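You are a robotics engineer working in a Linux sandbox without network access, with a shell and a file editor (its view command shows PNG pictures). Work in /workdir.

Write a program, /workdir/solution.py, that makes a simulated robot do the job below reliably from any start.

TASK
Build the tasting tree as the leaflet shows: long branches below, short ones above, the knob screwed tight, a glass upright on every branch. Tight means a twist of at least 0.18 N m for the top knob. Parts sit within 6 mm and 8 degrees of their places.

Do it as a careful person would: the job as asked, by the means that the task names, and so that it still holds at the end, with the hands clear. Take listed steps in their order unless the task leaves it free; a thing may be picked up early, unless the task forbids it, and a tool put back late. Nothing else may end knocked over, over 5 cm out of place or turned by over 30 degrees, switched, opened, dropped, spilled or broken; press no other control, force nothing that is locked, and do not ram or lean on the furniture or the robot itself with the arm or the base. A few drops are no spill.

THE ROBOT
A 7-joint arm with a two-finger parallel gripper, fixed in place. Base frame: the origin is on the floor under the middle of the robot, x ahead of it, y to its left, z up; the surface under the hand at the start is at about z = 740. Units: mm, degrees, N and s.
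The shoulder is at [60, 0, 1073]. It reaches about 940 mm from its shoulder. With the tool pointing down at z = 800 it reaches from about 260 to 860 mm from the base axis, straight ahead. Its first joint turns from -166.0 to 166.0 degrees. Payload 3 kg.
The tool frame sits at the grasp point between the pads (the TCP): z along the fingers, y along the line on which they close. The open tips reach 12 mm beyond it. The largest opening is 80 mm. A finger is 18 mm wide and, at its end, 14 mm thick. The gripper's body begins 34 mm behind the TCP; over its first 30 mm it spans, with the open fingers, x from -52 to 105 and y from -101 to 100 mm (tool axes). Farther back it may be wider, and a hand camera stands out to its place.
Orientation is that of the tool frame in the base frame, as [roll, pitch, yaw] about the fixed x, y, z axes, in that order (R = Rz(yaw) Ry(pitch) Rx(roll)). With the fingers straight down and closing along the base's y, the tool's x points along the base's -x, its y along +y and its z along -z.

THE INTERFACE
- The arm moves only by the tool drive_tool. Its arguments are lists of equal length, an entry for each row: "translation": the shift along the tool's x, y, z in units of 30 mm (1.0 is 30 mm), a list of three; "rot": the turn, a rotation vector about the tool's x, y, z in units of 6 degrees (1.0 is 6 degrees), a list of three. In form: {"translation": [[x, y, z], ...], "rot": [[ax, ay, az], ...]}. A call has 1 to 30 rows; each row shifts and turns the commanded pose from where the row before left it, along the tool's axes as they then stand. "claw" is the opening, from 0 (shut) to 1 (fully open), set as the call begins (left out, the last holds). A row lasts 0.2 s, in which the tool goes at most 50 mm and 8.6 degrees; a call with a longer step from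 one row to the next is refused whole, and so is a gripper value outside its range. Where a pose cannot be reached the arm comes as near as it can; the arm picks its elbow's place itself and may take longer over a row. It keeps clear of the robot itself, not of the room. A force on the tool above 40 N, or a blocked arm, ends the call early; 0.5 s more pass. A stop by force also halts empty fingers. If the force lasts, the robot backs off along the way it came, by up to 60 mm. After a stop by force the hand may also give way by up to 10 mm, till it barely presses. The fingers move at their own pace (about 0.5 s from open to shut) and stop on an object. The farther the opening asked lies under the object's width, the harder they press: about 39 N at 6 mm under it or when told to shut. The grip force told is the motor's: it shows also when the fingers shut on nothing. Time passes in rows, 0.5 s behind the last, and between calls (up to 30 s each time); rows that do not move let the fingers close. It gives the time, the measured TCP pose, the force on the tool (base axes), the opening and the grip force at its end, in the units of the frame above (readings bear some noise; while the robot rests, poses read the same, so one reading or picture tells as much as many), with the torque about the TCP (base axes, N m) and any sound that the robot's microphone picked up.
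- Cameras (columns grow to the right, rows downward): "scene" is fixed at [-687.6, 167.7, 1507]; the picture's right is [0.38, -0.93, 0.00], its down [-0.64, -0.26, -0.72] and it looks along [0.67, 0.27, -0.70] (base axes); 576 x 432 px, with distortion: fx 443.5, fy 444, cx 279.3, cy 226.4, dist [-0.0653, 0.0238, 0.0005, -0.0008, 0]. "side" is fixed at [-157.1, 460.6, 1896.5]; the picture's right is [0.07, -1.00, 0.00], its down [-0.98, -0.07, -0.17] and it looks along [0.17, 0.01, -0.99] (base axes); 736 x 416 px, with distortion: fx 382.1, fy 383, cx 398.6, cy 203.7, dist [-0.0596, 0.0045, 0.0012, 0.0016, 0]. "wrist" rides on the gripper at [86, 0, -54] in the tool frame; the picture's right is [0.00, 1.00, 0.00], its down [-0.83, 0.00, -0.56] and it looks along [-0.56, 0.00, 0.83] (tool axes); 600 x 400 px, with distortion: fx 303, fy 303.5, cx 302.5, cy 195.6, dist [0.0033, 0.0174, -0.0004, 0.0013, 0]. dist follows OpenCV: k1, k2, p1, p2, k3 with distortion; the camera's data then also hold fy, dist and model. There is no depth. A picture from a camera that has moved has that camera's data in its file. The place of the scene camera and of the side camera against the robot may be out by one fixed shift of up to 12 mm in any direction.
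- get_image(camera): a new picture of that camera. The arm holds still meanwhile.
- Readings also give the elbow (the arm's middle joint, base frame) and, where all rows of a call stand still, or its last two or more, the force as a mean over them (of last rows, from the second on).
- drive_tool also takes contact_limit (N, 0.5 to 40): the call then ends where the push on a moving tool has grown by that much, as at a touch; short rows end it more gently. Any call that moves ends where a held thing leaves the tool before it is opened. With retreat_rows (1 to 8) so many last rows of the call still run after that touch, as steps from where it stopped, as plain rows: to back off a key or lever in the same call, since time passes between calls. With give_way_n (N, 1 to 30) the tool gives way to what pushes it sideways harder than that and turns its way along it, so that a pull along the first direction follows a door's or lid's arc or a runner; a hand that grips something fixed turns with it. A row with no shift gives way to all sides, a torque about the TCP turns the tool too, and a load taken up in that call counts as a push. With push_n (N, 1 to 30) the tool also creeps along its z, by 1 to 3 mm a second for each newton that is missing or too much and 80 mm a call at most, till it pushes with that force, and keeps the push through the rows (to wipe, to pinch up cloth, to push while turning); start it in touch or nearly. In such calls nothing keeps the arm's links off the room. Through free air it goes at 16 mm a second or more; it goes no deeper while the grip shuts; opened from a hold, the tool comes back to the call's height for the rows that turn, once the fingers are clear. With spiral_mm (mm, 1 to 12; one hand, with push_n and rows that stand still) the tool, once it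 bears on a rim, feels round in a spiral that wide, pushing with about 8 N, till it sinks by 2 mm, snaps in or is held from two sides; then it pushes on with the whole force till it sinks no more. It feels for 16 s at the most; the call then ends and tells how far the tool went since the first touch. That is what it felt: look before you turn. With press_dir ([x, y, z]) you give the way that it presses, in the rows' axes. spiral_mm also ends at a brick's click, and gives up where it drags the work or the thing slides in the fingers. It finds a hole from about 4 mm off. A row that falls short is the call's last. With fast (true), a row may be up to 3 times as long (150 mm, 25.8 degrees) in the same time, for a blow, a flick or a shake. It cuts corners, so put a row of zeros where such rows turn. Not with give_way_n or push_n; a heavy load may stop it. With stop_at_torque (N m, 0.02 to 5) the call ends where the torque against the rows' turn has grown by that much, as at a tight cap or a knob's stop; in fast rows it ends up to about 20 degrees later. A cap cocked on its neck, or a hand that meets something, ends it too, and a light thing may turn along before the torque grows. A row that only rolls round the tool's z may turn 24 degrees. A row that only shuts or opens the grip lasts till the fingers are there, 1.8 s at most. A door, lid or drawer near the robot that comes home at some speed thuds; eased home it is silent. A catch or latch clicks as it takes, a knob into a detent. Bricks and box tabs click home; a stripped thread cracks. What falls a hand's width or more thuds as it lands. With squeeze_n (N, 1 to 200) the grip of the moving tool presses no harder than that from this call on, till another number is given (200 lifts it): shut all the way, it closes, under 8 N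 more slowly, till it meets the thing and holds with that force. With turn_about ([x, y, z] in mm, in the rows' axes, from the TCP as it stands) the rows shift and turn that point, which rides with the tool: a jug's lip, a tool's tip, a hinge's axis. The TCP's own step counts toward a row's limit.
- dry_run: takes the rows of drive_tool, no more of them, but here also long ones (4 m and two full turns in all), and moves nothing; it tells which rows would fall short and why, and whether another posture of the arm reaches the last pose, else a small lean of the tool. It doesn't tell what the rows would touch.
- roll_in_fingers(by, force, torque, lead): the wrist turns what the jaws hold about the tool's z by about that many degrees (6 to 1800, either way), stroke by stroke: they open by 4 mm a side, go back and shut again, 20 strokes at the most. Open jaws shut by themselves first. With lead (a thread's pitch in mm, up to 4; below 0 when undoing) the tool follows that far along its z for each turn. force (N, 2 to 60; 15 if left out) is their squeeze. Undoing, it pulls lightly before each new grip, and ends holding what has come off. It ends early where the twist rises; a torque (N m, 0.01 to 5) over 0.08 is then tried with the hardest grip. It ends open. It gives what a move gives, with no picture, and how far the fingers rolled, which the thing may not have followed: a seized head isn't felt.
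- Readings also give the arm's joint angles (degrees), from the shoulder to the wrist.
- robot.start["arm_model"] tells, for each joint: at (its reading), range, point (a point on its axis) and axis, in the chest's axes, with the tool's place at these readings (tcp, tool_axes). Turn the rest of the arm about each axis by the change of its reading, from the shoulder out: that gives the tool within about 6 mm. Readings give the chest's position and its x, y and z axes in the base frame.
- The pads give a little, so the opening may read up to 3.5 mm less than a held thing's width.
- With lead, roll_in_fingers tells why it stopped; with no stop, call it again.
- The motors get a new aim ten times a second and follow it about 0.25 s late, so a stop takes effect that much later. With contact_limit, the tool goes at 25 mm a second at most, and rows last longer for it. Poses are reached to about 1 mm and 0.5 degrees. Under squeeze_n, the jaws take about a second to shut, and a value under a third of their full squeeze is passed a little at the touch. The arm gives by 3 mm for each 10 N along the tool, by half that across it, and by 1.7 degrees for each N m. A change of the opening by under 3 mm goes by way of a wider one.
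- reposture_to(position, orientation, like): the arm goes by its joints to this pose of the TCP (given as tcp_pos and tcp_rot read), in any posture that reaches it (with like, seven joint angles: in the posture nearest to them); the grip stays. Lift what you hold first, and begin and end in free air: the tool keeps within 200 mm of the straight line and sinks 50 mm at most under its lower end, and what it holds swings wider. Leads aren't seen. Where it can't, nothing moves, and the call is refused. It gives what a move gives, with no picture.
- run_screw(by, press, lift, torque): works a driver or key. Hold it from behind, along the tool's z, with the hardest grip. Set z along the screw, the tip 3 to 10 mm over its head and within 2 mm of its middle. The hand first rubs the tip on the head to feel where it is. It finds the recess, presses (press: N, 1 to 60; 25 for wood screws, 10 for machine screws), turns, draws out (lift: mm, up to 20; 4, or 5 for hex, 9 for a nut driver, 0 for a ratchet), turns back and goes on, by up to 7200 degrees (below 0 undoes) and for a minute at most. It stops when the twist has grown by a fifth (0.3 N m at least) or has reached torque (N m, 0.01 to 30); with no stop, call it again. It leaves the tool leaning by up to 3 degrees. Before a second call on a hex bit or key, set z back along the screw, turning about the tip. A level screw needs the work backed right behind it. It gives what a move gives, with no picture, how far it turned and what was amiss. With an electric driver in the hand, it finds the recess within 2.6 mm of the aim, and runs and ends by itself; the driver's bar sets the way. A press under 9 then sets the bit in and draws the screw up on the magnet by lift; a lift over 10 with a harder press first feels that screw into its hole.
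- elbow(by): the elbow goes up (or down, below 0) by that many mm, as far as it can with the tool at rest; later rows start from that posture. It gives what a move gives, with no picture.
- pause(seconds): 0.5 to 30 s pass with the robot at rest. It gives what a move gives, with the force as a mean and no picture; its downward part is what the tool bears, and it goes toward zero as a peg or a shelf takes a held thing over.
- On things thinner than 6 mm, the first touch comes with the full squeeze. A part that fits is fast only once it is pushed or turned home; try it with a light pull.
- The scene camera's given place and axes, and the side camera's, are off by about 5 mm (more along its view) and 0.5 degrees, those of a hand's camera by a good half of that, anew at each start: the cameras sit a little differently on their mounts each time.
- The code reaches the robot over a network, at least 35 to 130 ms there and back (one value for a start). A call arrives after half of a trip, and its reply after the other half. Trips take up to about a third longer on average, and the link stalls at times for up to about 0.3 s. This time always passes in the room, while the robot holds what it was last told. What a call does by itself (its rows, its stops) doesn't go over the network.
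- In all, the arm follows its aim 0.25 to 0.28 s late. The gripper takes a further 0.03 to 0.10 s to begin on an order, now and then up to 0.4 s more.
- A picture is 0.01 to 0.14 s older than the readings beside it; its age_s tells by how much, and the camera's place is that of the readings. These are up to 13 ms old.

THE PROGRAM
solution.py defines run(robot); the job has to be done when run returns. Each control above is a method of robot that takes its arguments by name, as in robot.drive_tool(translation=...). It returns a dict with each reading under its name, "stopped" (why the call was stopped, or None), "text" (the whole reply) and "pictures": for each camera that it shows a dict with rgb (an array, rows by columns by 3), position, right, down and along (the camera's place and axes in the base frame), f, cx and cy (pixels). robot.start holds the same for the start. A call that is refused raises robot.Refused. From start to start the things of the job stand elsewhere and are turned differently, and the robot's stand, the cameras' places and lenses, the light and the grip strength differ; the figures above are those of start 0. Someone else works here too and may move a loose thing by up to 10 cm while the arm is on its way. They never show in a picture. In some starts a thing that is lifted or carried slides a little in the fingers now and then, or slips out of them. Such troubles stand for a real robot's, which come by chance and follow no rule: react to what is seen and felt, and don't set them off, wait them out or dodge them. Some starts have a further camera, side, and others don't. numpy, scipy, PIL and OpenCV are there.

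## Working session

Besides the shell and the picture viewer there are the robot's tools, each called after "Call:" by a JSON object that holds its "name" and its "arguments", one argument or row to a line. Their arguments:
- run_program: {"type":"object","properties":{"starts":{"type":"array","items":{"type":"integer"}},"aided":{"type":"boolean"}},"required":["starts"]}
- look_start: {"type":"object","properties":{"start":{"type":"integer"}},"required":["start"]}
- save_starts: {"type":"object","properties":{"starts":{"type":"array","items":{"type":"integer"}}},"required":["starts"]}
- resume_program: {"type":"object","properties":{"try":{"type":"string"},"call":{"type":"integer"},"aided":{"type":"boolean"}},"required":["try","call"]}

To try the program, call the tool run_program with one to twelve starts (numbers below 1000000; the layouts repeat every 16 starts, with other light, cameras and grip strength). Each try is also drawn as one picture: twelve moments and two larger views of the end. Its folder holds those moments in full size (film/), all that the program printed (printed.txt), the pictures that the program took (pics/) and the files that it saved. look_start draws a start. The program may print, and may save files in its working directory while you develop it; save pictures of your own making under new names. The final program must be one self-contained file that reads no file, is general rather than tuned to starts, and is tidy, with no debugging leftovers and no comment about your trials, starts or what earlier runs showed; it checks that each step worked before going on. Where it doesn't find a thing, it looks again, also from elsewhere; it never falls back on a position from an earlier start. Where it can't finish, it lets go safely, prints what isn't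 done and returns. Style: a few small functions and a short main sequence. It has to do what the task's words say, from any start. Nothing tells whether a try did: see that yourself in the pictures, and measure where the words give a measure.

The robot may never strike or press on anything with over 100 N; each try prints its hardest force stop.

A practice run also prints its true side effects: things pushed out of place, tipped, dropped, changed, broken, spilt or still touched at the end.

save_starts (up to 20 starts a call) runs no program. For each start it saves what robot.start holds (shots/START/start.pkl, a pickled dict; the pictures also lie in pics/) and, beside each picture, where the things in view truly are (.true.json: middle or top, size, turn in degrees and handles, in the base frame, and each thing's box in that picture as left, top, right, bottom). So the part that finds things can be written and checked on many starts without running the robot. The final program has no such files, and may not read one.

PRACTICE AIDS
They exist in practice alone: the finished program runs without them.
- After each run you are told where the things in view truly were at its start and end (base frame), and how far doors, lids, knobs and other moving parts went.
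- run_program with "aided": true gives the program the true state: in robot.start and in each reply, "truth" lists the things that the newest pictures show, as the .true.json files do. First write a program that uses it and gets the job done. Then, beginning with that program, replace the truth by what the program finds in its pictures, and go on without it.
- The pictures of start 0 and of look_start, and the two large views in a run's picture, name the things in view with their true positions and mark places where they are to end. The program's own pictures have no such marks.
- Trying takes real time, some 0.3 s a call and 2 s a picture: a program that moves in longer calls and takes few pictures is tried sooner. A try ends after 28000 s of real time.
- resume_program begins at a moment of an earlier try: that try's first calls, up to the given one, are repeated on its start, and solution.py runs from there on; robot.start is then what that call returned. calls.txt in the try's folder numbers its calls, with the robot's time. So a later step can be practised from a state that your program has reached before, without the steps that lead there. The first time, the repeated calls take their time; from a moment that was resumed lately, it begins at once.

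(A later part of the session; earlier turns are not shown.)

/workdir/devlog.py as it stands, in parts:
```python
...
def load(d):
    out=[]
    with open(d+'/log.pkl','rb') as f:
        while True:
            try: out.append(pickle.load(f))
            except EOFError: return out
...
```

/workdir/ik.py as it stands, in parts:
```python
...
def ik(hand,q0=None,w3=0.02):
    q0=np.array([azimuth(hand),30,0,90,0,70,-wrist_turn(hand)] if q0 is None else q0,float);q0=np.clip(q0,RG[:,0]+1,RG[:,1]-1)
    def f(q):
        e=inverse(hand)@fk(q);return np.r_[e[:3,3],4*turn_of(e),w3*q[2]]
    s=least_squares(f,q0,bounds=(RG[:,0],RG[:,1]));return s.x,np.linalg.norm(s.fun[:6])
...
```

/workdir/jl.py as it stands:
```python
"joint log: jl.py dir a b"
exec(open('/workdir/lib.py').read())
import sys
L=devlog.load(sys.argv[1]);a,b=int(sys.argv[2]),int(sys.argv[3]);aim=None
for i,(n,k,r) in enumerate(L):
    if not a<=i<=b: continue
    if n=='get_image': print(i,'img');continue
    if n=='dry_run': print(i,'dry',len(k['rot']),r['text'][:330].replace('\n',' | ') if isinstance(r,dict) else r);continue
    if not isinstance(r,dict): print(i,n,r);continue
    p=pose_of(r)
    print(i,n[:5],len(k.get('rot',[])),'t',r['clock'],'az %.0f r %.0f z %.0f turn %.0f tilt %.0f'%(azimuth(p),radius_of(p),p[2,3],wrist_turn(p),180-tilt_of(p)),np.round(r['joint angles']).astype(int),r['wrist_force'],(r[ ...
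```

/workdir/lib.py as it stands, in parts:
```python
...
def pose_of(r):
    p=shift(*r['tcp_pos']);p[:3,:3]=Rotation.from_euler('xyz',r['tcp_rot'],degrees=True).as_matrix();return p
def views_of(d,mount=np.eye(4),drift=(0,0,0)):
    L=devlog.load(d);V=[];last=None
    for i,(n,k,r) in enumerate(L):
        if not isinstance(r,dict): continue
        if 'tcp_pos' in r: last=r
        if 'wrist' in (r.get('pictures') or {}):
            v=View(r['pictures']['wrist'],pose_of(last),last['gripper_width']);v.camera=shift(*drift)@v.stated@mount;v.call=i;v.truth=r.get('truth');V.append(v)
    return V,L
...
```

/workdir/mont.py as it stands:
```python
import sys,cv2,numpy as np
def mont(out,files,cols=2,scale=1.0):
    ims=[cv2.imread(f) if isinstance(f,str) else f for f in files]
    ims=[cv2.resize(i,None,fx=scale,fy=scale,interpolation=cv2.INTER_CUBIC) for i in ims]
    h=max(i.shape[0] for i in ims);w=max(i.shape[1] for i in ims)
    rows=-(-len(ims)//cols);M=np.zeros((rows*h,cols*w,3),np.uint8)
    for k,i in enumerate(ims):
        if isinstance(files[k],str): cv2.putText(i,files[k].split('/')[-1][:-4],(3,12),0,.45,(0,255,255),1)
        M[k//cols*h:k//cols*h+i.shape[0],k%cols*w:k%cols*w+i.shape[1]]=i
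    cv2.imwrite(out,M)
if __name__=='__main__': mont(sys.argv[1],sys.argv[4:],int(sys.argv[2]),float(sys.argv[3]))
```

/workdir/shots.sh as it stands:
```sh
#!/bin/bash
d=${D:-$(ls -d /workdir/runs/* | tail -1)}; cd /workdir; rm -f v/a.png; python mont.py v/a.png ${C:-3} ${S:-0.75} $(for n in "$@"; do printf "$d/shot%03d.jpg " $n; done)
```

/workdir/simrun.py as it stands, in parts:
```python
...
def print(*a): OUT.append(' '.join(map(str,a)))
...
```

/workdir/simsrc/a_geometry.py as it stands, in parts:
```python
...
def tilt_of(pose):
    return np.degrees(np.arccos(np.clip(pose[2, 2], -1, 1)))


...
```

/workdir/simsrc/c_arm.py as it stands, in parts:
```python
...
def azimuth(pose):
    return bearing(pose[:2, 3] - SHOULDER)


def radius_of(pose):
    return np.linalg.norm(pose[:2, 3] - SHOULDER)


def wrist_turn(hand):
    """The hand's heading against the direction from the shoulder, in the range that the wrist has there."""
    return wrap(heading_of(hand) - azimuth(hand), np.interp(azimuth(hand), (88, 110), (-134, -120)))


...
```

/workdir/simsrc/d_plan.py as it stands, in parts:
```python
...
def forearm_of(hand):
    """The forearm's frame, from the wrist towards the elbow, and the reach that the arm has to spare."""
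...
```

View /workdir/v/a.png

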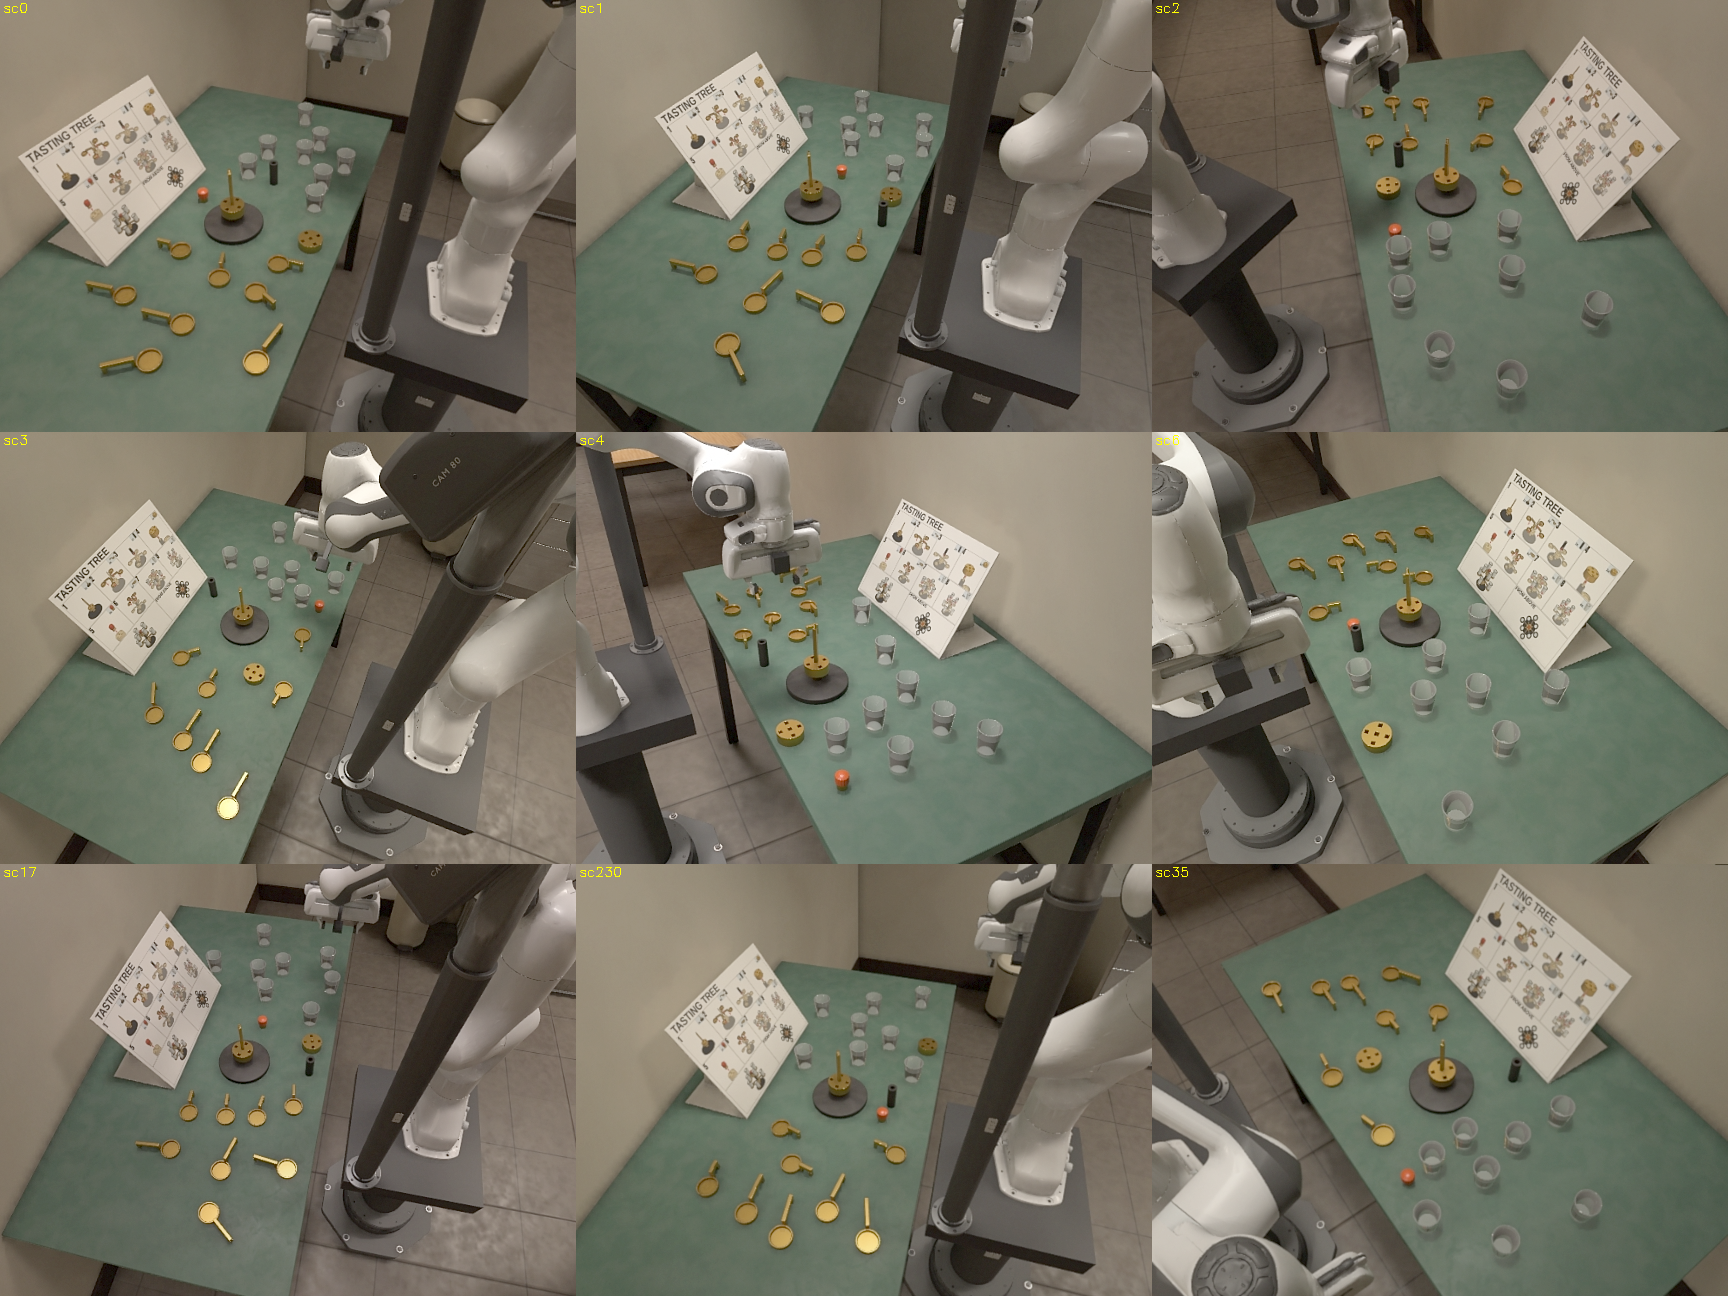

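```bash
cd /workdir; cat > t3.py <<'P'
exec(open('/workdir/lib.py').read());exec(open('/workdir/ik.py').read())
import glob
def ray(s,uv):
    p=pickle.load(open(f'shots/{s}/start.pkl','rb'))['pictures']['scene'];K=np.array([[p['f'],0,p['cx']],[0,p['fy'],p['cy']],[0,0,1.]])
    f=cv2.undistortPoints(np.array([[uv]],float),K,np.array(p['dist'],float))[0,0];d=f[0]*np.array(p['right'])+f[1]*np.array(p['down'])+np.array(p['along']);return np.array(p['position']),d/np.linalg.norm(d)
def tri(obs):
    A=np.zeros((3,3));b=np.zeros(3)
    for s,uv in obs: o,d=ray(s,uv);M=np.eye(3)-np.outer(d,d);A+=M;b+=M@o
    return np.linalg.solve(A,b)
print(tri([(0,(373,335)),(1,(352,330)),(3,(357,340)),(4,(69,216)),(17,(363,308)),(230,(378,357)),(35,(63,222))]))
print('collar',tri([(3,(472,145)),(17,(472,108)),(230,(500,35))]))
R=[]
for d in sorted(glob.glob('runs/0[012]*')):
    try: L=devlog.load(d)
    except Exception: continue
    for i,(n,k,r) in enumerate(L):
        if isinstance(r,dict) and 'joint angles' in r and 'elbow' in r:
            p=pose_of(r);R.append((d[5:],i,"robot's body" in r['text'],np.array(r['joint angles']),p,np.array(r['elbow'])))
pickle.dump(R,open('v/poses.pkl','wb'));print(len(R))
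P
python t3.py; python - <<'P'
exec(open('/workdir/lib.py').read());exec(open('/workdir/ik.py').read())
R=pickle.load(open('v/poses.pkl','rb'))
for d,i,b,q,p,e in R:
    if b or azimuth(p)>117: print(d,i,'BODY' if b else '    ','az %.0f r %.0f z %.0f turn %.0f tilt %.0f'%(azimuth(p),radius_of(p),p[2,3],wrist_turn(p),180-tilt_of(p)),np.round(q).astype(int),np.round(e),np.round(forearm_of(p)[0][:3,3]))
P
```

```text
[-163.05  168.32  748.61]
collar [-173.83  169.36 1425.61]
4116
007_start0 7 BODY az 114 r 484 z 1184 turn -0 tilt 17 [151  -3 -35 103  -2  97   2] [  42.   65. 1392.] [-131.  419. 1410.]
007_start1 7 BODY az 116 r 486 z 1186 turn -0 tilt 17 [155  -3 -39 102  -1  98   1] [  37.   64. 1392.] [-142.  418. 1412.]
007_start3 7 BODY az 114 r 486 z 1185 turn 0 tilt 17 [163  -3 -47 102  -2  97   2] [  46.   68. 1393.] [-130.  422. 1412.]
007_start4 7 BODY az 115 r 485 z 1187 turn -0 tilt 17 [152  -3 -37 102  -2  98   2] [  36.   69. 1392.] [-132.  420. 1413.]
007_start5 7 BODY az 114 r 489 z 1185 turn 0 tilt 17 [139  -2 -24 101  -1  97   1] [  34.   66. 1391.] [-130.  425. 1411.]
007_start6 7 BODY az 119 r 486 z 1186 turn -0 tilt 17 [155  -3 -36 102  -1  98   1] [  34.   66. 1390.] [-163.  407. 1412.]
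007_start7 7 BODY az 116 r 485 z 1185 turn -0 tilt 17 [147  -3 -30 102  -1  98   1] [  35.   66. 1391.] [-145.  415. 1411.]
008_start12 7 BODY az 113 r 489 z 1186 turn -0 tilt 17 [158  -2 -43 101  -2  97   2] [  38.   73. 1391.] [-126.  427. 1412.]
008_start14 7 BODY az 115 r 490 z 1186 turn 0 tilt 17 [157  -2 -42 101  -1  98   1] [  36.   70. 1392.] [-135.  425. 1412.]
008_start8 7 BODY az 116 r 482 z 1186 turn -0 tilt 17 [149  -4 -32 102  -2  98   2] [  41.   64. 1392.] [-142.  412. 1413.]
008_start9 7 BODY az 114 r 488 z 1185 turn -0 tilt 17 [155  -2 -40 102  -1  97   1] [  38.   73. 1393.] [-131.  424. 1412.]
010_start1 20      az 131 r 665 z 824 turn 101 tilt 0 [ 97  48  39  98 -39  48 -78] [ -22.  269. 1237.] [-315.  437. 1034.]
010_start1 22      az 130 r 651 z 774 turn 98 tilt 0 [ 98  51  36 100 -41  43 -74] [ -27.  280. 1219.] [-305.  429.  984.]
010_start1 23      az 131 r 652 z 764 turn 98 tilt 0 [ 99  52  35  99 -42  42 -73] [ -30.  282. 1214.] [-306.  429.  974.]
010_start1 24      az 131 r 652 z 764 turn 98 tilt 0 [ 99  52  35  99 -42  42 -73] [ -30.  282. 1214.] [-306.  429.  974.]
010_start1 26      az 131 r 651 z 813 turn 98 tilt 0 [ 96  47  38 101 -39  46 -74] [ -18.  267. 1238.] [-307.  428. 1023.]
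011_start1 19      az 131 r 648 z 826 turn 99 tilt 0 [ 95  45  40 103 -39  46 -76] [ -16.  263. 1249.] [-307.  422. 1036.]
011_start1 21      az 131 r 648 z 775 turn 103 tilt 0 [ 97  51  37 101 -42  43 -78] [ -25.  280. 1220.] [-306.  424.  985.]
011_start1 22      az 131 r 649 z 764 turn 103 tilt 0 [ 98  52  36 100 -43  42 -78] [ -29.  281. 1214.] [-307.  424.  974.]
011_start1 23      az 131 r 649 z 764 turn 103 tilt 0 [ 98  52  36 100 -43  42 -78] [ -29.  281. 1214.] [-307.  424.  974.]
013_start1 3      az 130 r 650 z 840 turn 101 tilt 10 [ 73  70  70  98 -62  66 -71] [  76.  316. 1151.] [-284.  455. 1051.]
014_start1 3      az 130 r 649 z 824 turn 101 tilt 10 [ 73  72  70  98 -63  65 -71] [  75.  318. 1142.] [-285.  453. 1035.]
014_start1 5      az 131 r 649 z 764 turn 103 tilt 10 [ 76  77  65  95 -67  62 -73] [  63.  323. 1112.] [-292.  449.  975.]
014_start1 6      az 131 r 649 z 764 turn 103 tilt 10 [ 76  77  65  95 -67  62 -73] [  63.  323. 1112.] [-292.  449.  975.]
014_start1 7      az 131 r 649 z 783 turn 103 tilt 10 [ 76  75  67  96 -66  63 -73] [  67.  321. 1121.] [-291.  449.  995.]
017_start1 35      az 118 r 581 z 828 turn 230 tilt 10 [  74   42   48  112  -48   55 -198] [  72.  260. 1272.] [-199.  446. 1045.]
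017_start1 56      az 123 r 464 z 820 turn -40 tilt 10 [ 63  27  54 142 -69  28  92] [  82.  198. 1329.] [-146.  283. 1016.]
017_start1 58      az 122 r 473 z 767 turn -38 tilt 10 [ 71  37  44 136 -81  28  99] [  84.  242. 1292.] [-143.  295.  963.]
017_start1 59      az 122 r 473 z 767 turn -38 tilt 10 [ 71  37  44 136 -81  28  99] [  84.  242. 1292.] [-143.  295.  963.]
017_start1 60      az 122 r 472 z 786 turn -38 tilt 10 [ 68  34  46 138 -76  28  96] [  84.  227. 1303.] [-143.  294.  982.]
017_start1 97      az 130 r 652 z 822 turn 104 tilt 10 [ 75  70  67  97 -60  63 -75] [  68.  316. 1148.] [-286.  458. 1033.]
017_start1 99      az 131 r 648 z 763 turn 102 tilt 10 [ 78  74  62  96 -64  59 -73] [  58.  322. 1126.] [-291.  448.  975.]
017_start1 100      az 131 r 648 z 763 turn 102 tilt 10 [ 78  74  62  96 -64  59 -73] [  58.  322. 1126.] [-291.  448.  975.]
017_start1 101      az 131 r 649 z 784 turn 102 tilt 10 [ 77  73  64  96 -63  61 -73] [  58.  324. 1137.] [-292.  449.  995.]
022_start3 31      az 120 r 611 z 826 turn 56 tilt 0 [111  32  10 113  -8  35 -51] [ -37.  215. 1299.] [-205.  451. 1036.]
022_start3 33      az 120 r 614 z 764 turn 57 tilt 0 [113  40   8 111  -9  30 -51] [ -52.  242. 1263.] [-206.  454.  974.]
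022_start3 34      az 120 r 614 z 764 turn 57 tilt 0 [113  40   8 111  -9  30 -51] [ -52.  242. 1263.] [-206.  454.  974.]
022_start3 35      az 120 r 615 z 786 turn 57 tilt 0 [112  37   8 112  -9  32 -51] [ -49.  235. 1278.] [-206.  454.  996.]
022_start3 37      az 123 r 535 z 963 turn -6 tilt 0 [111   6  12 128  -2  46   8] [   4.   99. 1376.] [-184.  374. 1173.]
022_start3 115      az 122 r 668 z 854 turn -5 tilt 0 [ 92  42  34  98 -30  49  23] [   5.  262. 1262.] [-244.  494. 1064.]
023_start4 38      az 121 r 736 z 966 turn 55 tilt 0 [111  41  13  75  -9  65 -51] [ -55.  244. 1261.] [-272.  556. 1176.]
023_start4 39      az 120 r 738 z 977 turn 12 tilt 16 [119  67   5  24  -7 105 -11] [-104.  276. 1124.] [-300.  610. 1203.]
023_start4 110      az 128 r 526 z 828 turn 65 tilt 0 [ 80  30  45 130 -39  34 -38] [  40.  219. 1318.] [-206.  347. 1038.]
023_start4 132      az 118 r 489 z 965 turn 114 tilt 0 [ 115   -2    3  138    0   44 -114] [  22.   64. 1390.] [-130.  352. 1175.]
025_start20 22      az 123 r 612 z 824 turn 228 tilt 10 [  90   42   38  105  -41   55 -201] [  11.  264. 1264.] [-261.  447. 1042.]
025_start20 24      az 123 r 605 z 765 turn 229 tilt 10 [  92   48   34  105  -44   50 -199] [   2.  281. 1239.] [-252.  444.  983.]
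025_start20 25      az 123 r 605 z 765 turn 229 tilt 10 [  92   47   34  105  -45   49 -199] [   2.  281. 1239.] [-251.  443.  982.]
025_start20 26      az 123 r 605 z 786 turn 229 tilt 10 [  91   45   35  106  -43   51 -200] [   6.  272. 1248.] [-252.  443. 1004.]
025_start20 27      az 123 r 606 z 793 turn 229 tilt 10 [  91   44   36  106  -43   51 -200] [   7.  270. 1255.] [-253.  443. 1010.]
025_start20 28      az 123 r 606 z 793 turn 229 tilt 10 [  91   44   36  106  -43   51 -200] [   7.  270. 1255.] [-252.  443. 1010.]
025_start20 29      az 123 r 605 z 956 turn 229 tilt 10 [  83   28   46  106  -30   65 -208] [  24.  207. 1326.] [-254.  441. 1172.]
025_start20 51      az 123 r 609 z 824 turn 231 tilt 10 [  78   51   53  104  -55   62 -196] [  52.  285. 1234.] [-256.  445. 1041.]
025_start20 53      az 122 r 605 z 765 turn 231 tilt 10 [  80   56   48  104  -59   58 -194] [  49.  298. 1203.] [-248.  444.  982.]
025_start20 54      az 122 r 605 z 765 turn 231 tilt 10 [  80   56   48  104  -59   58 -194] [  49.  298. 1203.] [-248.  444.  982.]
025_start20 55      az 122 r 603 z 784 turn 231 tilt 10 [  79   54   50  105  -58   59 -195] [  53.  295. 1218.] [-247.  443. 1001.]
025_start20 90      az 127 r 524 z 824 turn 67 tilt 10 [ 64  39  55 132 -46  30 -40] [ 101.  240. 1290.] [-170.  354. 1026.]
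025_start20 92      az 128 r 530 z 765 turn 65 tilt 10 [ 75  45  45 127 -53  26 -34] [  74.  275. 1256.] [-187.  351.  968.]
025_start20 93      az 128 r 530 z 765 turn 65 tilt 10 [ 75  45  45 127 -53  26 -34] [  74.  275. 1256.] [-187.  351.  967.]
025_start20 94      az 128 r 529 z 785 turn 65 tilt 10 [ 72  43  48 129 -51  27 -36] [  81.  262. 1267.] [-186.  350.  987.]
025_start20 110      az 122 r 774 z 825 turn 169 tilt 0 [  93   77   61   58  -62   74 -149] [ -24.  312. 1105.] [-306.  581. 1035.]
025_start20 112      az 122 r 775 z 766 turn 169 tilt 0 [  95   82   57   54  -63   70 -150] [ -42.  310. 1073.] [-307.  581.  976.]
025_start20 113      az 122 r 775 z 766 turn 169 tilt 0 [  95   82   57   54  -63   70 -150] [ -42.  310. 1073.] [-307.  581.  976.]
025_start20 114      az 122 r 774 z 786 turn 169 tilt 0 [  93   81   60   56  -65   72 -149] [ -30.  314. 1080.] [-306.  580.  996.]
027_start25 59      az 122 r 561 z 824 turn 85 tilt 10 [ 97  28  23 125   0  29 -90] [  -0.  205. 1320.] [-167.  413. 1030.]
027_start25 61      az 124 r 563 z 767 turn 85 tilt 10 [101  36  20 123  -4  23 -87] [ -16.  238. 1285.] [-180.  407.  974.]
027_start25 62      az 124 r 563 z 767 turn 85 tilt 10 [101  36  20 123  -4  23 -87] [ -16.  238. 1285.] [-180.  407.  974.]
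027_start25 63      az 124 r 564 z 787 turn 84 tilt 10 [100  33  22 124  -4  25 -87] [ -13.  229. 1297.] [-181.  407.  994.]
027_start25 78      az 132 r 425 z 824 turn 75 tilt 10 [ 41  58  75 146 -76  47 -31] [ 220.  244. 1219.] [-140.  262. 1028.]
027_start25 80      az 134 r 430 z 765 turn 72 tilt 10 [ 50  62  64 142 -86  44 -24] [ 192.  275. 1192.] [-152.  256.  969.]
027_start25 81      az 134 r 430 z 765 turn 72 tilt 10 [ 50  62  64 142 -86  44 -24] [ 192.  275. 1192.] [-153.  256.  970.]
027_start25 82      az 134 r 430 z 785 turn 72 tilt 10 [ 48  60  67 143 -82  44 -25] [ 196.  269. 1199.] [-152.  256.  989.]
027_start36 19      az 124 r 614 z 825 turn 228 tilt 10 [  85   46   45  104  -47   58 -198] [  24.  271. 1249.] [-264.  446. 1042.]
027_start36 21      az 123 r 606 z 764 turn 229 tilt 10 [  87   52   41  104  -52   53 -196] [  24.  290. 1222.] [-252.  445.  982.]
027_start36 22      az 123 r 606 z 764 turn 229 tilt 10 [  87   52   41  104  -52   53 -196] [  24.  290. 1222.] [-252.  445.  982.]
027_start36 23      az 123 r 607 z 784 turn 229 tilt 10 [  86   49   41  105  -49   54 -197] [  21.  280. 1234.] [-253.  445. 1001.]
027_start36 60      az 127 r 524 z 824 turn 65 tilt 10 [ 81  28  40 134 -22  22 -54] [  41.  211. 1322.] [-172.  352. 1026.]
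027_start36 62      az 128 r 529 z 763 turn 65 tilt 10 [ 90  37  31 130 -30  17 -49] [  16.  246. 1285.] [-185.  349.  965.]
027_start36 63      az 128 r 529 z 763 turn 65 tilt 10 [ 90  37  31 130 -30  17 -49] [  17.  245. 1281.] [-185.  350.  965.]
027_start36 64      az 128 r 529 z 784 turn 65 tilt 10 [ 88  34  34 131 -28  19 -50] [  24.  239. 1298.] [-185.  350.  985.]
028_start21 140      az 119 r 543 z 828 turn -113 tilt 0 [107  23  11 128  -9  30 119] [ -14.  185. 1332.] [-159.  401. 1039.]
028_start21 142      az 119 r 544 z 769 turn -113 tilt 0 [126  31  -6 127   8  22 107] [ -71.  194. 1300.] [-158.  400.  979.]
028_start21 143      az 119 r 544 z 769 turn -113 tilt 0 [126  31  -6 127   8  22 107] [ -71.  194. 1300.] [-158.  400.  979.]
028_start21 144      az 119 r 543 z 789 turn -113 tilt 0 [126  28  -7 128   7  24 108] [ -66.  184. 1312.] [-158.  399.  998.]
028_start26 239      az 120 r 608 z 822 turn 159 tilt 10 [ 107   36   14  106   -6   49 -156] [ -28.  232. 1282.] [-210.  484. 1043.]
028_start26 241      az 121 r 593 z 763 turn 159 tilt 10 [ 108   41   12  108   -7   42 -156] [ -39.  249. 1259.] [-207.  469.  984.]
028_start26 242      az 121 r 593 z 763 turn 159 tilt 10 [ 108   41   12  108   -7   42 -156] [ -39.  249. 1259.] [-207.  469.  984.]
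028_start26 243      az 121 r 594 z 782 turn 159 tilt 10 [ 108   38   13  108   -7   44 -156] [ -37.  241. 1271.] [-208.  470. 1003.]
028_start29 28      az 118 r 724 z 889 turn 47 tilt 0 [ 99  46  25  82 -21  57 -36] [ -18.  269. 1240.] [-238.  562. 1099.]
028_start29 29      az 118 r 724 z 813 turn 47 tilt 0 [100  53  23  81 -24  51 -34] [ -24.  285. 1205.] [-238.  562. 1023.]
028_start29 30      az 118 r 724 z 803 turn 47 tilt 0 [100  54  23  81 -24  50 -34] [ -27.  289. 1200.] [-238.  562. 1013.]
028_start29 31      az 118 r 724 z 803 turn 47 tilt 0 [100  54  23  81 -24  50 -34] [ -27.  289. 1200.] [-238.  562. 1013.]
028_start29 32      az 118 r 723 z 864 turn 47 tilt 0 [ 99  48  25  82 -22  55 -35] [ -20.  276. 1228.] [-238.  561. 1074.]
028_start29 124      az 118 r 491 z 831 turn -108 tilt 0 [ 98  18  18 139 -12  25 116] [  12.  162. 1352.] [-128.  357. 1041.]
028_start29 126      az 118 r 491 z 770 turn -107 tilt 0 [121  26  -3 137   4  17 104] [ -44.  187. 1322.] [-127.  358.  980.]
028_start29 127      az 118 r 491 z 770 turn -107 tilt 0 [121  26  -3 137   4  17 104] [ -44.  187. 1322.] [-127.  358.  980.]
028_start29 128      az 118 r 491 z 789 turn -107 tilt 0 [121  23  -3 138   4  19 105] [ -39.  172. 1333.] [-127.  358.  999.]
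028_start29 143      az 118 r 726 z 864 turn 47 tilt 0 [121  45  -4  82   4  53 -49] [ -80.  246. 1237.] [-239.  564. 1074.]
028_start29 145      az 118 r 724 z 803 turn 47 tilt 0 [120  51  -3  81   3  48 -49] [ -84.  259. 1208.] [-238.  563. 1014.]
028_start29 146      az 118 r 724 z 803 turn 47 tilt 0 [120  51  -3  81   3  48 -49] [ -84.  259. 1208.] [-238.  562. 1014.]
028_start29 147      az 118 r 724 z 824 turn 47 tilt 0 [120  49  -3  82   3  50 -49] [ -82.  253. 1219.] [-238.  562. 1034.]
028_start29 221 BODY az 73 r 549 z 1051 turn -30 tilt 0 [ 137   98 -118  112   87  120  -18] [-121.  272. 1067.] [ 195.  442. 1262.]
028_start36 19      az 123 r 614 z 824 turn 228 tilt 10 [  85   46   45  104  -47   58 -198] [  24.  271. 1248.] [-264.  447. 1041.]
028_start36 21      az 123 r 607 z 764 turn 229 tilt 10 [  87   51   41  104  -52   53 -196] [  24.  290. 1222.] [-252.  444.  982.]
028_start36 22      az 123 r 606 z 765 turn 229 tilt 10 [  87   51   41  104  -52   53 -196] [  24.  290. 1222.] [-252.  444.  982.]
028_start36 23      az 123 r 607 z 784 turn 229 tilt 10 [  86   49   41  105  -49   54 -197] [  21.  280. 1234.] [-254.  445. 1001.]
028_start36 61      az 127 r 523 z 823 turn 65 tilt 10 [ 80  28  41 134 -22  22 -54] [  41.  214. 1320.] [-171.  352. 1025.]
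028_start36 63      az 128 r 531 z 765 turn 64 tilt 10 [ 90  37  32 130 -30  17 -49] [  18.  246. 1282.] [-187.  350.  967.]
028_start36 64      az 128 r 531 z 765 turn 64 tilt 10 [ 90  37  32 130 -30  17 -49] [  18.  246. 1282.] [-187.  350.  967.]
028_start36 65      az 128 r 531 z 785 turn 64 tilt 10 [ 87  34  35 131 -28  19 -50] [  26.  239. 1295.] [-186.  351.  986.]
028_start36 85      az 122 r 786 z 829 turn 170 tilt 0 [ 109   66   25   53  -26   65 -161] [ -77.  289. 1134.] [-310.  592. 1039.]
028_start36 87      az 122 r 783 z 769 turn 170 tilt 0 [ 110   72   24   52  -27   61 -160] [ -82.  293. 1099.] [-309.  589.  979.]
028_start36 88      az 122 r 783 z 769 turn 170 tilt 0 [ 110   72   24   52  -27   61 -160] [ -82.  293. 1099.] [-309.  589.  979.]
028_start36 89      az 122 r 783 z 790 turn 170 tilt 0 [ 109   70   25   53  -27   62 -160] [ -79.  296. 1114.] [-309.  590. 1000.]
029_start101 218      az 119 r 543 z 829 turn -113 tilt 0 [108  23  10 128  -8  30 119] [ -15.  186. 1327.] [-159.  401. 1040.]
029_start101 220      az 119 r 543 z 768 turn -113 tilt 0 [127  32  -7 127  10  22 106] [ -70.  194. 1297.] [-158.  400.  978.]
029_start101 221      az 119 r 543 z 768 turn -113 tilt 0 [127  32  -7 127  10  22 106] [ -70.  194. 1297.] [-158.  400.  978.]
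029_start101 222      az 118 r 543 z 789 turn -113 tilt 0 [128  28  -8 127   9  25 106] [ -64.  185. 1309.] [-157.  400.  999.]
029_start17 88      az 117 r 579 z 824 turn 231 tilt 10 [  78   40   43  113  -44   53 -200] [  56.  255. 1279.] [-199.  446. 1041.]
029_start17 110 BODY az 119 r 470 z 968 turn -32 tilt 0 [151  -5 -32 141  -4  44  35] [  49.   59. 1393.] [-126.  334. 1178.]
029_start17 111 BODY az 119 r 470 z 968 turn -32 tilt 0 [151  -5 -32 141  -4  44  35] [  47.   57. 1392.] [-126.  335. 1178.]
029_start17 112      az 119 r 470 z 968 turn -32 tilt 0 [151  -5 -32 141  -4  44  35] [  47.   57. 1392.] [-126.  335. 1178.]
029_start17 113      az 119 r 470 z 968 turn -32 tilt 0 [151  -5 -32 141  -4  44  35] [  47.   57. 1392.] [-126.  335. 1178.]
029_start17 133 BODY az 118 r 465 z 956 turn -45 tilt 4 [110  -3   7 140   4  45  41] [  29.   57. 1392.] [-113.  345. 1170.]
029_start17 134 BODY az 120 r 466 z 956 turn -43 tilt 2 [158  -4 -39 141  -2  44  44] [  41.   62. 1392.] [-125.  337. 1169.]
029_start17 135      az 120 r 466 z 956 turn -43 tilt 3 [158  -4 -39 141  -1  44  44] [  41.   62. 1392.] [-125.  338. 1169.]
029_start17 136      az 120 r 466 z 956 turn -43 tilt 3 [158  -4 -39 141  -1  44  44] [  41.   62. 1392.] [-125.  338. 1169.]
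029_start17 137      az 119 r 519 z 1091 turn 45 tilt 0 [143  -6 -23 122  -3  63 -43] [  46.   48. 1396.] [-151.  375. 1301.]
029_start17 139      az 119 r 519 z 1091 turn 45 tilt 0 [143  -6 -23 122  -3  63 -43] [  46.   48. 1396.] [-151.  375. 1301.]
029_start17 140      az 119 r 519 z 1091 turn 45 tilt 0 [143  -6 -23 122  -3  63 -43] [  46.   48. 1396.] [-151.  375. 1301.]
029_start17 160 BODY az 122 r 466 z 953 turn -40 tilt 1 [ 10   9 111 142 -13  43  49] [  67.   78. 1390.] [-141.  322. 1164.]
029_start17 161      az 122 r 519 z 1090 turn -39 tilt 0 [  9  13 116 122 -12  65  49] [  83.   76. 1391.] [-167.  367. 1301.]
029_start17 163      az 122 r 519 z 1091 turn -39 tilt 0 [  9  13 116 122 -12  65  49] [  83.   76. 1391.] [-167.  367. 1301.]
029_start17 164      az 122 r 519 z 1091 turn -39 tilt 0 [  9  13 116 122 -12  65  49] [  83.   76. 1391.] [-167.  368. 1301.]
029_start17 165      az 122 r 519 z 1090 turn 45 tilt 0 [ 24  26 106 121 -26  69 -25] [ 139.  118. 1368.] [-167.  366. 1300.]
029_start17 167      az 122 r 519 z 1090 turn 45 tilt 0 [ 24  26 106 121 -26  69 -25] [ 139.  118. 1368.] [-167.  366. 1300.]
029_start17 168      az 122 r 519 z 1090 turn 45 tilt 0 [ 24  26 106 121 -26  69 -25] [ 139.  118. 1368.] [-167.  366. 1300.]
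029_start17 169      az 122 r 519 z 1090 turn 45 tilt 0 [ 24  26 106 121 -26  69 -25] [ 139.  118. 1368.] [-167.  366. 1300.]
029_start17 171      az 122 r 519 z 1090 turn 45 tilt 0 [ 24  26 106 121 -26  69 -25] [ 139.  118. 1368.] [-167.  366. 1300.]
029_start17 172      az 122 r 519 z 1090 turn 45 tilt 0 [ 24  26 106 121 -26  69 -25] [ 139.  118. 1368.] [-167.  366. 1300.]
029_start230 22 BODY az 117 r 464 z 959 turn 26 tilt 7 [142  -2 -23 137  -5  51 -22] [  30.   68. 1391.] [-134.  350. 1177.]
029_start230 23 BODY az 117 r 464 z 959 turn 26 tilt 7 [142  -2 -23 137  -5  51 -22] [  30.   68. 1391.] [-134.  350. 1177.]
029_start230 24      az 117 r 464 z 959 turn 26 tilt 7 [142  -2 -23 137  -5  51 -22] [  30.   68. 1391.] [-134.  350. 1177.]
029_start230 25      az 117 r 464 z 959 turn 27 tilt 7 [141  -2 -23 138  -5  51 -22] [  30.   68. 1391.] [-134.  350. 1177.]
029_start230 96      az 122 r 501 z 825 turn 231 tilt 10 [  66   36   56  129  -53   50 -193] [  90.  235. 1301.] [-189.  359. 1042.]
029_start230 98      az 120 r 493 z 764 turn 232 tilt 10 [  70   43   48  127  -61   47 -188] [  88.  260. 1266.] [-176.  359.  981.]
029_start230 99      az 120 r 493 z 764 turn 232 tilt 10 [  70   43   48  127  -61   46 -188] [  88.  260. 1266.] [-176.  359.  981.]
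029_start230 100      az 120 r 494 z 783 turn 232 tilt 10 [  68   41   51  128  -59   48 -190] [  93.  251. 1279.] [-175.  360. 1000.]
029_start230 118      az 117 r 674 z 830 turn -116 tilt 0 [122  40  -5  98   5  43 113] [ -75.  231. 1263.] [-208.  521. 1041.]
029_start230 120      az 117 r 676 z 769 turn -117 tilt 0 [127  48 -11  95  13  39 109] [ -99.  243. 1224.] [-208.  524.  979.]
029_start230 121      az 117 r 676 z 769 turn -117 tilt 0 [127  48 -11  95  13  39 109] [ -99.  243. 1224.] [-208.  524.  979.]
029_start230 122      az 117 r 676 z 789 turn -117 tilt 0 [127  45 -11  96  12  40 110] [ -97.  235. 1238.] [-209.  525.  999.]
029_start230 148      az 123 r 611 z 829 turn -117 tilt 0 [128  31  -4 114   4  36 115] [ -76.  186. 1300.] [-228.  437. 1039.]
029_start230 150      az 124 r 611 z 768 turn -117 tilt 0 [132  39  -8 112  10  30 111] [-106.  203. 1264.] [-229.  435.  978.]
029_start230 151      az 124 r 611 z 768 turn -117 tilt 0 [132  39  -8 112  10  30 111] [-106.  203. 1264.] [-229.  435.  978.]
029_start230 152      az 123 r 613 z 788 turn -117 tilt 0 [132  37  -8 112   9  32 111] [ -99.  198. 1279.] [-229.  437.  998.]
029_start230 184      az 131 r 448 z 825 turn 66 tilt 0 [ 48  56  76 140 -76  56 -17] [ 184.  259. 1231.] [-174.  273. 1035.]
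029_start230 186      az 131 r 450 z 765 turn 66 tilt 0 [ 54  60  65 137 -85  52 -14] [ 168.  282. 1200.] [-175.  275.  975.]
029_start230 187      az 131 r 450 z 765 turn 66 tilt 0 [ 54  60  65 137 -85  52 -14] [ 168.  282. 1200.] [-175.  275.  975.]
029_start230 188      az 131 r 451 z 784 turn 66 tilt 0 [ 53  59  68 138 -82  53 -15] [ 174.  272. 1212.] [-176.  275.  994.]
029_start35 107      az 121 r 618 z 824 turn 236 tilt 10 [  80   49   49  104  -52   60 -202] [  48.  282. 1237.] [-250.  456. 1040.]
029_start35 109      az 121 r 614 z 765 turn 237 tilt 10 [  82   54   45  102  -57   56 -201] [  44.  294. 1213.] [-239.  457.  981.]
029_start35 110      az 121 r 614 z 765 turn 237 tilt 10 [  82   54   45  102  -57   56 -201] [  46.  298. 1211.] [-239.  457.  981.]
029_start35 111      az 121 r 614 z 785 turn 237 tilt 10 [  81   52   46  103  -56   57 -201] [  48.  291. 1218.] [-239.  457. 1000.]
029_start35 129      az 133 r 575 z 824 turn 221 tilt 10 [ 103   35   33  114  -34   49 -197] [ -40.  220. 1292.] [-309.  360. 1043.]
029_start35 131      az 133 r 566 z 764 turn 222 tilt 10 [ 105   41   28  114  -39   43 -194] [ -45.  241. 1262.] [-297.  359.  983.]
029_start35 132      az 133 r 566 z 764 turn 222 tilt 10 [ 105   41   28  114  -39   43 -194] [ -45.  241. 1262.] [-297.  359.  983.]
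029_start35 133      az 133 r 566 z 785 turn 222 tilt 10 [ 104   38   30  115  -37   45 -195] [ -41.  234. 1277.] [-297.  358. 1004.]
029_start35 134      az 124 r 556 z 963 turn 150 tilt 10 [  94   15   30  117   -3   59 -149] [  11.  150. 1360.] [-204.  425. 1183.]
```

```bash
cd /workdir; cat > t4.py <<'P'
exec(open('/workdir/lib.py').read())
V,L=views_of('runs/029_start101')
print([(i,v.call) for i,v in enumerate(V)][:34])
import sys
P
python t4.py; python jl.py runs/029_start101 18 75 | cut -c1-100 | grep -v dry | head -60; D=runs/029_start101 ./shots.sh 11 61 65 66 70 78
```

```text
[(0, 0), (1, 4), (2, 6), (3, 8), (4, 10), (5, 12), (6, 14), (7, 16), (8, 20), (9, 36), (10, 38), (11, 40), (12, 42), (13, 44), (14, 46), (15, 48), (16, 50), (17, 52), (18, 54), (19, 56), (20, 58), (21, 60), (22, 62), (23, 66), (24, 76), (25, 82), (26, 91), (27, 97), (28, 106), (29, 112), (30, 121), (31, 127), (32, 136), (33, 141)]
19 drive 20 t 42.8 az 67 r 460 z 818 turn -37 tilt 30 [-48 -35 118 154 -31 -14  82] [-0.1, -0.2, 0.0
20 img
21 drive 15 t 46.6 az 65 r 485 z 766 turn -35 tilt 30 [-60 -45 129 146 -30 -20  84] [-0.5, -0.4, -0.
22 drive 5 t 48.3 az 65 r 485 z 766 turn -35 tilt 30 [-60 -45 129 146 -30 -20  84] [-0.6, 0.1, 0.2] 
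23 drive 4 t 49.7 az 65 r 484 z 786 turn -35 tilt 30 [-59 -41 126 148 -31 -18  83] [0.0, -0.1, -0.1]
24 drive 23 t 55.0 az 84 r 488 z 965 turn 32 tilt 6 [ 49   1  36 134  -5  51 -28] [-1.6, -0.4, -0.4]
25 drive 23 t 60.2 az 105 r 493 z 843 turn 105 tilt 46 [ 74  26  43 134 -81  64 -32] [0.3, 0.8, -0.8
26 drive 16 t 64.0 az 105 r 493 z 766 turn 105 tilt 46 [ 78  38  37 129 -90  66 -25] [0.3, 1.1, -0.2
27 drive 11 t 66.5 az 105 r 493 z 756 turn 105 tilt 46 [ 79  40  36 129 -91  66 -24] [-0.4, -1.0, 0.
28 drive 4 t 68.0 az 105 r 493 z 756 turn 105 tilt 45 [ 79  40  36 129 -91  65 -24] [0.7, 0.1, -0.4]
29 drive 11 t 70.8 az 109 r 482 z 798 turn 101 tilt 45 [ 80  34  42 132 -84  68 -25] [0.7, -0.1, -0.
30 drive 5 t 72.4 az 109 r 482 z 798 turn 101 tilt 45 [ 80  34  42 132 -84  68 -25] [0.7, 0.3, -0.5]
31 drive 3 t 73.7 az 109 r 482 z 798 turn 101 tilt 45 [ 80  34  42 132 -83  67 -26] [0.1, 0.4, -0.9]
32 drive 9 t 76.1 az 109 r 483 z 955 turn 101 tilt 45 [ 69   5  54 137 -59  61 -47] [0.3, -0.3, -0.4
33 drive 13 t 79.2 az 109 r 522 z 1090 turn 45 tilt 0 [ 60  -8  47 122   6  64 -50] [0.5, 0.7, -0.3]
34 repos 0 t 81.3 az 109 r 520 z 1090 turn 45 tilt 0 [106  -6   4 122   0  64 -45] [0.0, -0.6, 0.4] 
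35 drive 10 t 84.0 az 110 r 495 z 1185 turn 0 tilt 17 [103  -1   7 100   0  97   0] [-0.8, 0.0, 0.3]
36 img
37 drive 8 t 86.5 az 85 r 495 z 1186 turn -0 tilt 17 [ 88   0  -2 100   0  98   0] [0.3, 0.2, -0.4] 
38 img
39 drive 8 t 88.8 az 60 r 495 z 1184 turn 0 tilt 17 [ 72  -1 -12 100   0  97   0] [0.5, 0.5, 0.5]  
40 img
41 drive 29 t 97.2 az 81 r 696 z 962 turn 171 tilt 0 [  72   32   11   89   -7   59 -167] [0.5, 0.3,
42 img
43 drive 15 t 100.9 az 83 r 643 z 972 turn 88 tilt 25 [ 96  24  -8 101 -25  60 -69] [0.4, -0.4, -0.5
44 img
45 drive 16 t 104.9 az 82 r 590 z 963 turn -0 tilt 0 [ 95  15 -13 116   5  50  -3] [-0.5, 0.5, -0.1]
46 img
47 drive 15 t 108.6 az 81 r 646 z 972 turn -79 tilt 25 [ 91  28 -20  95  35  71  55] [-0.2, 0.4, -0.
48 img
49 drive 19 t 119.1 az 60 r 599 z 1184 turn 60 tilt 25 [ 78  18 -14  79 -16  99 -56] [0.4, -0.1, 0.5
50 img
51 drive 9 t 121.7 az 85 r 600 z 1185 turn 60 tilt 25 [ 95  17  -4  79 -19  99 -54] [0.7, 0.1, 0.3] 
52 img
53 drive 9 t 124.2 az 110 r 598 z 1184 turn 60 tilt 25 [108  17  11  79 -23 100 -51] [0.5, -0.5, 0.5
54 img
55 drive 23 t 133.1 az 104 r 547 z 909 turn 171 tilt 0 [  96   13    8  128   -2   39 -169] [0.0, 0.
56 img
57 drive 25 t 138.8 az 106 r 494 z 918 turn 88 tilt 25 [101   7  12 134 -36  48 -56] [-0.1, 0.6, 0.3
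58 img
59 drive 26 t 144.7 az 105 r 439 z 909 turn -0 tilt 0 [ 99  -2   5 149   0  33   0] [0.1, -0.8, -0.1
60 img
61 drive 25 t 150.4 az 103 r 496 z 918 turn -78 tilt 25 [ 96   9   0 131  31  52  50] [0.4, -0.3, -0
62 img
65 drive 30 t 170.1 az 81 r 754 z 866 turn 54 tilt 0 [ 77  51   6  71  -6  58 -51] [0.6, -0.3, 1.0] 
66 img
67 drive 14 t 173.6 az 81 r 752 z 805 turn 54 tilt 0 [ 77  57   6  71  -7  53 -50] [1.2, 0.2, -0.1] 
68 drive 5 t 175.4 az 81 r 752 z 805 turn 53 tilt 0 [ 77  56   6  71  -7  53 -50] [-0.3, -0.6, -0.1]
69 drive 4 t 176.8 az 81 r 752 z 825 turn 54 tilt 0 [ 78  54   5  72  -5  54 -51] [0.0, -0.1, -0.7] 
70 drive 17 t 180.8 az 93 r 701 z 1003 turn 49 tilt 0 [ 85  31  10  85  -6  64 -46] [0.4, 0.5, -0.1]
71 drive 16 t 184.5 az 106 r 646 z 889 turn 44 tilt 0 [ 94  30  14 105 -10  45 -37] [-0.9, -0.1, -1.
72 drive 16 t 188.3 az 106 r 645 z 813 turn 44 tilt 0 [ 94  38  12 105 -13  38 -35] [0.1, 0.1, -0.4]
73 drive 11 t 190.3 az 106 r 645 z 805 turn 43 tilt 0 [ 96  39  11 104 -12  38 -36] [0.3, 0.0, 0.9] 
74 drive 4 t 191.9 az 106 r 645 z 805 turn 43 tilt 0 [ 96  39  11 104 -12  38 -36] [0.0, -0.6, -0.4]
75 drive 11 t 194.6 az 106 r 645 z 864 turn 44 tilt 0 [ 94  33  13 105 -10  44 -37] [-0.3, -0.6, 0.1
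```

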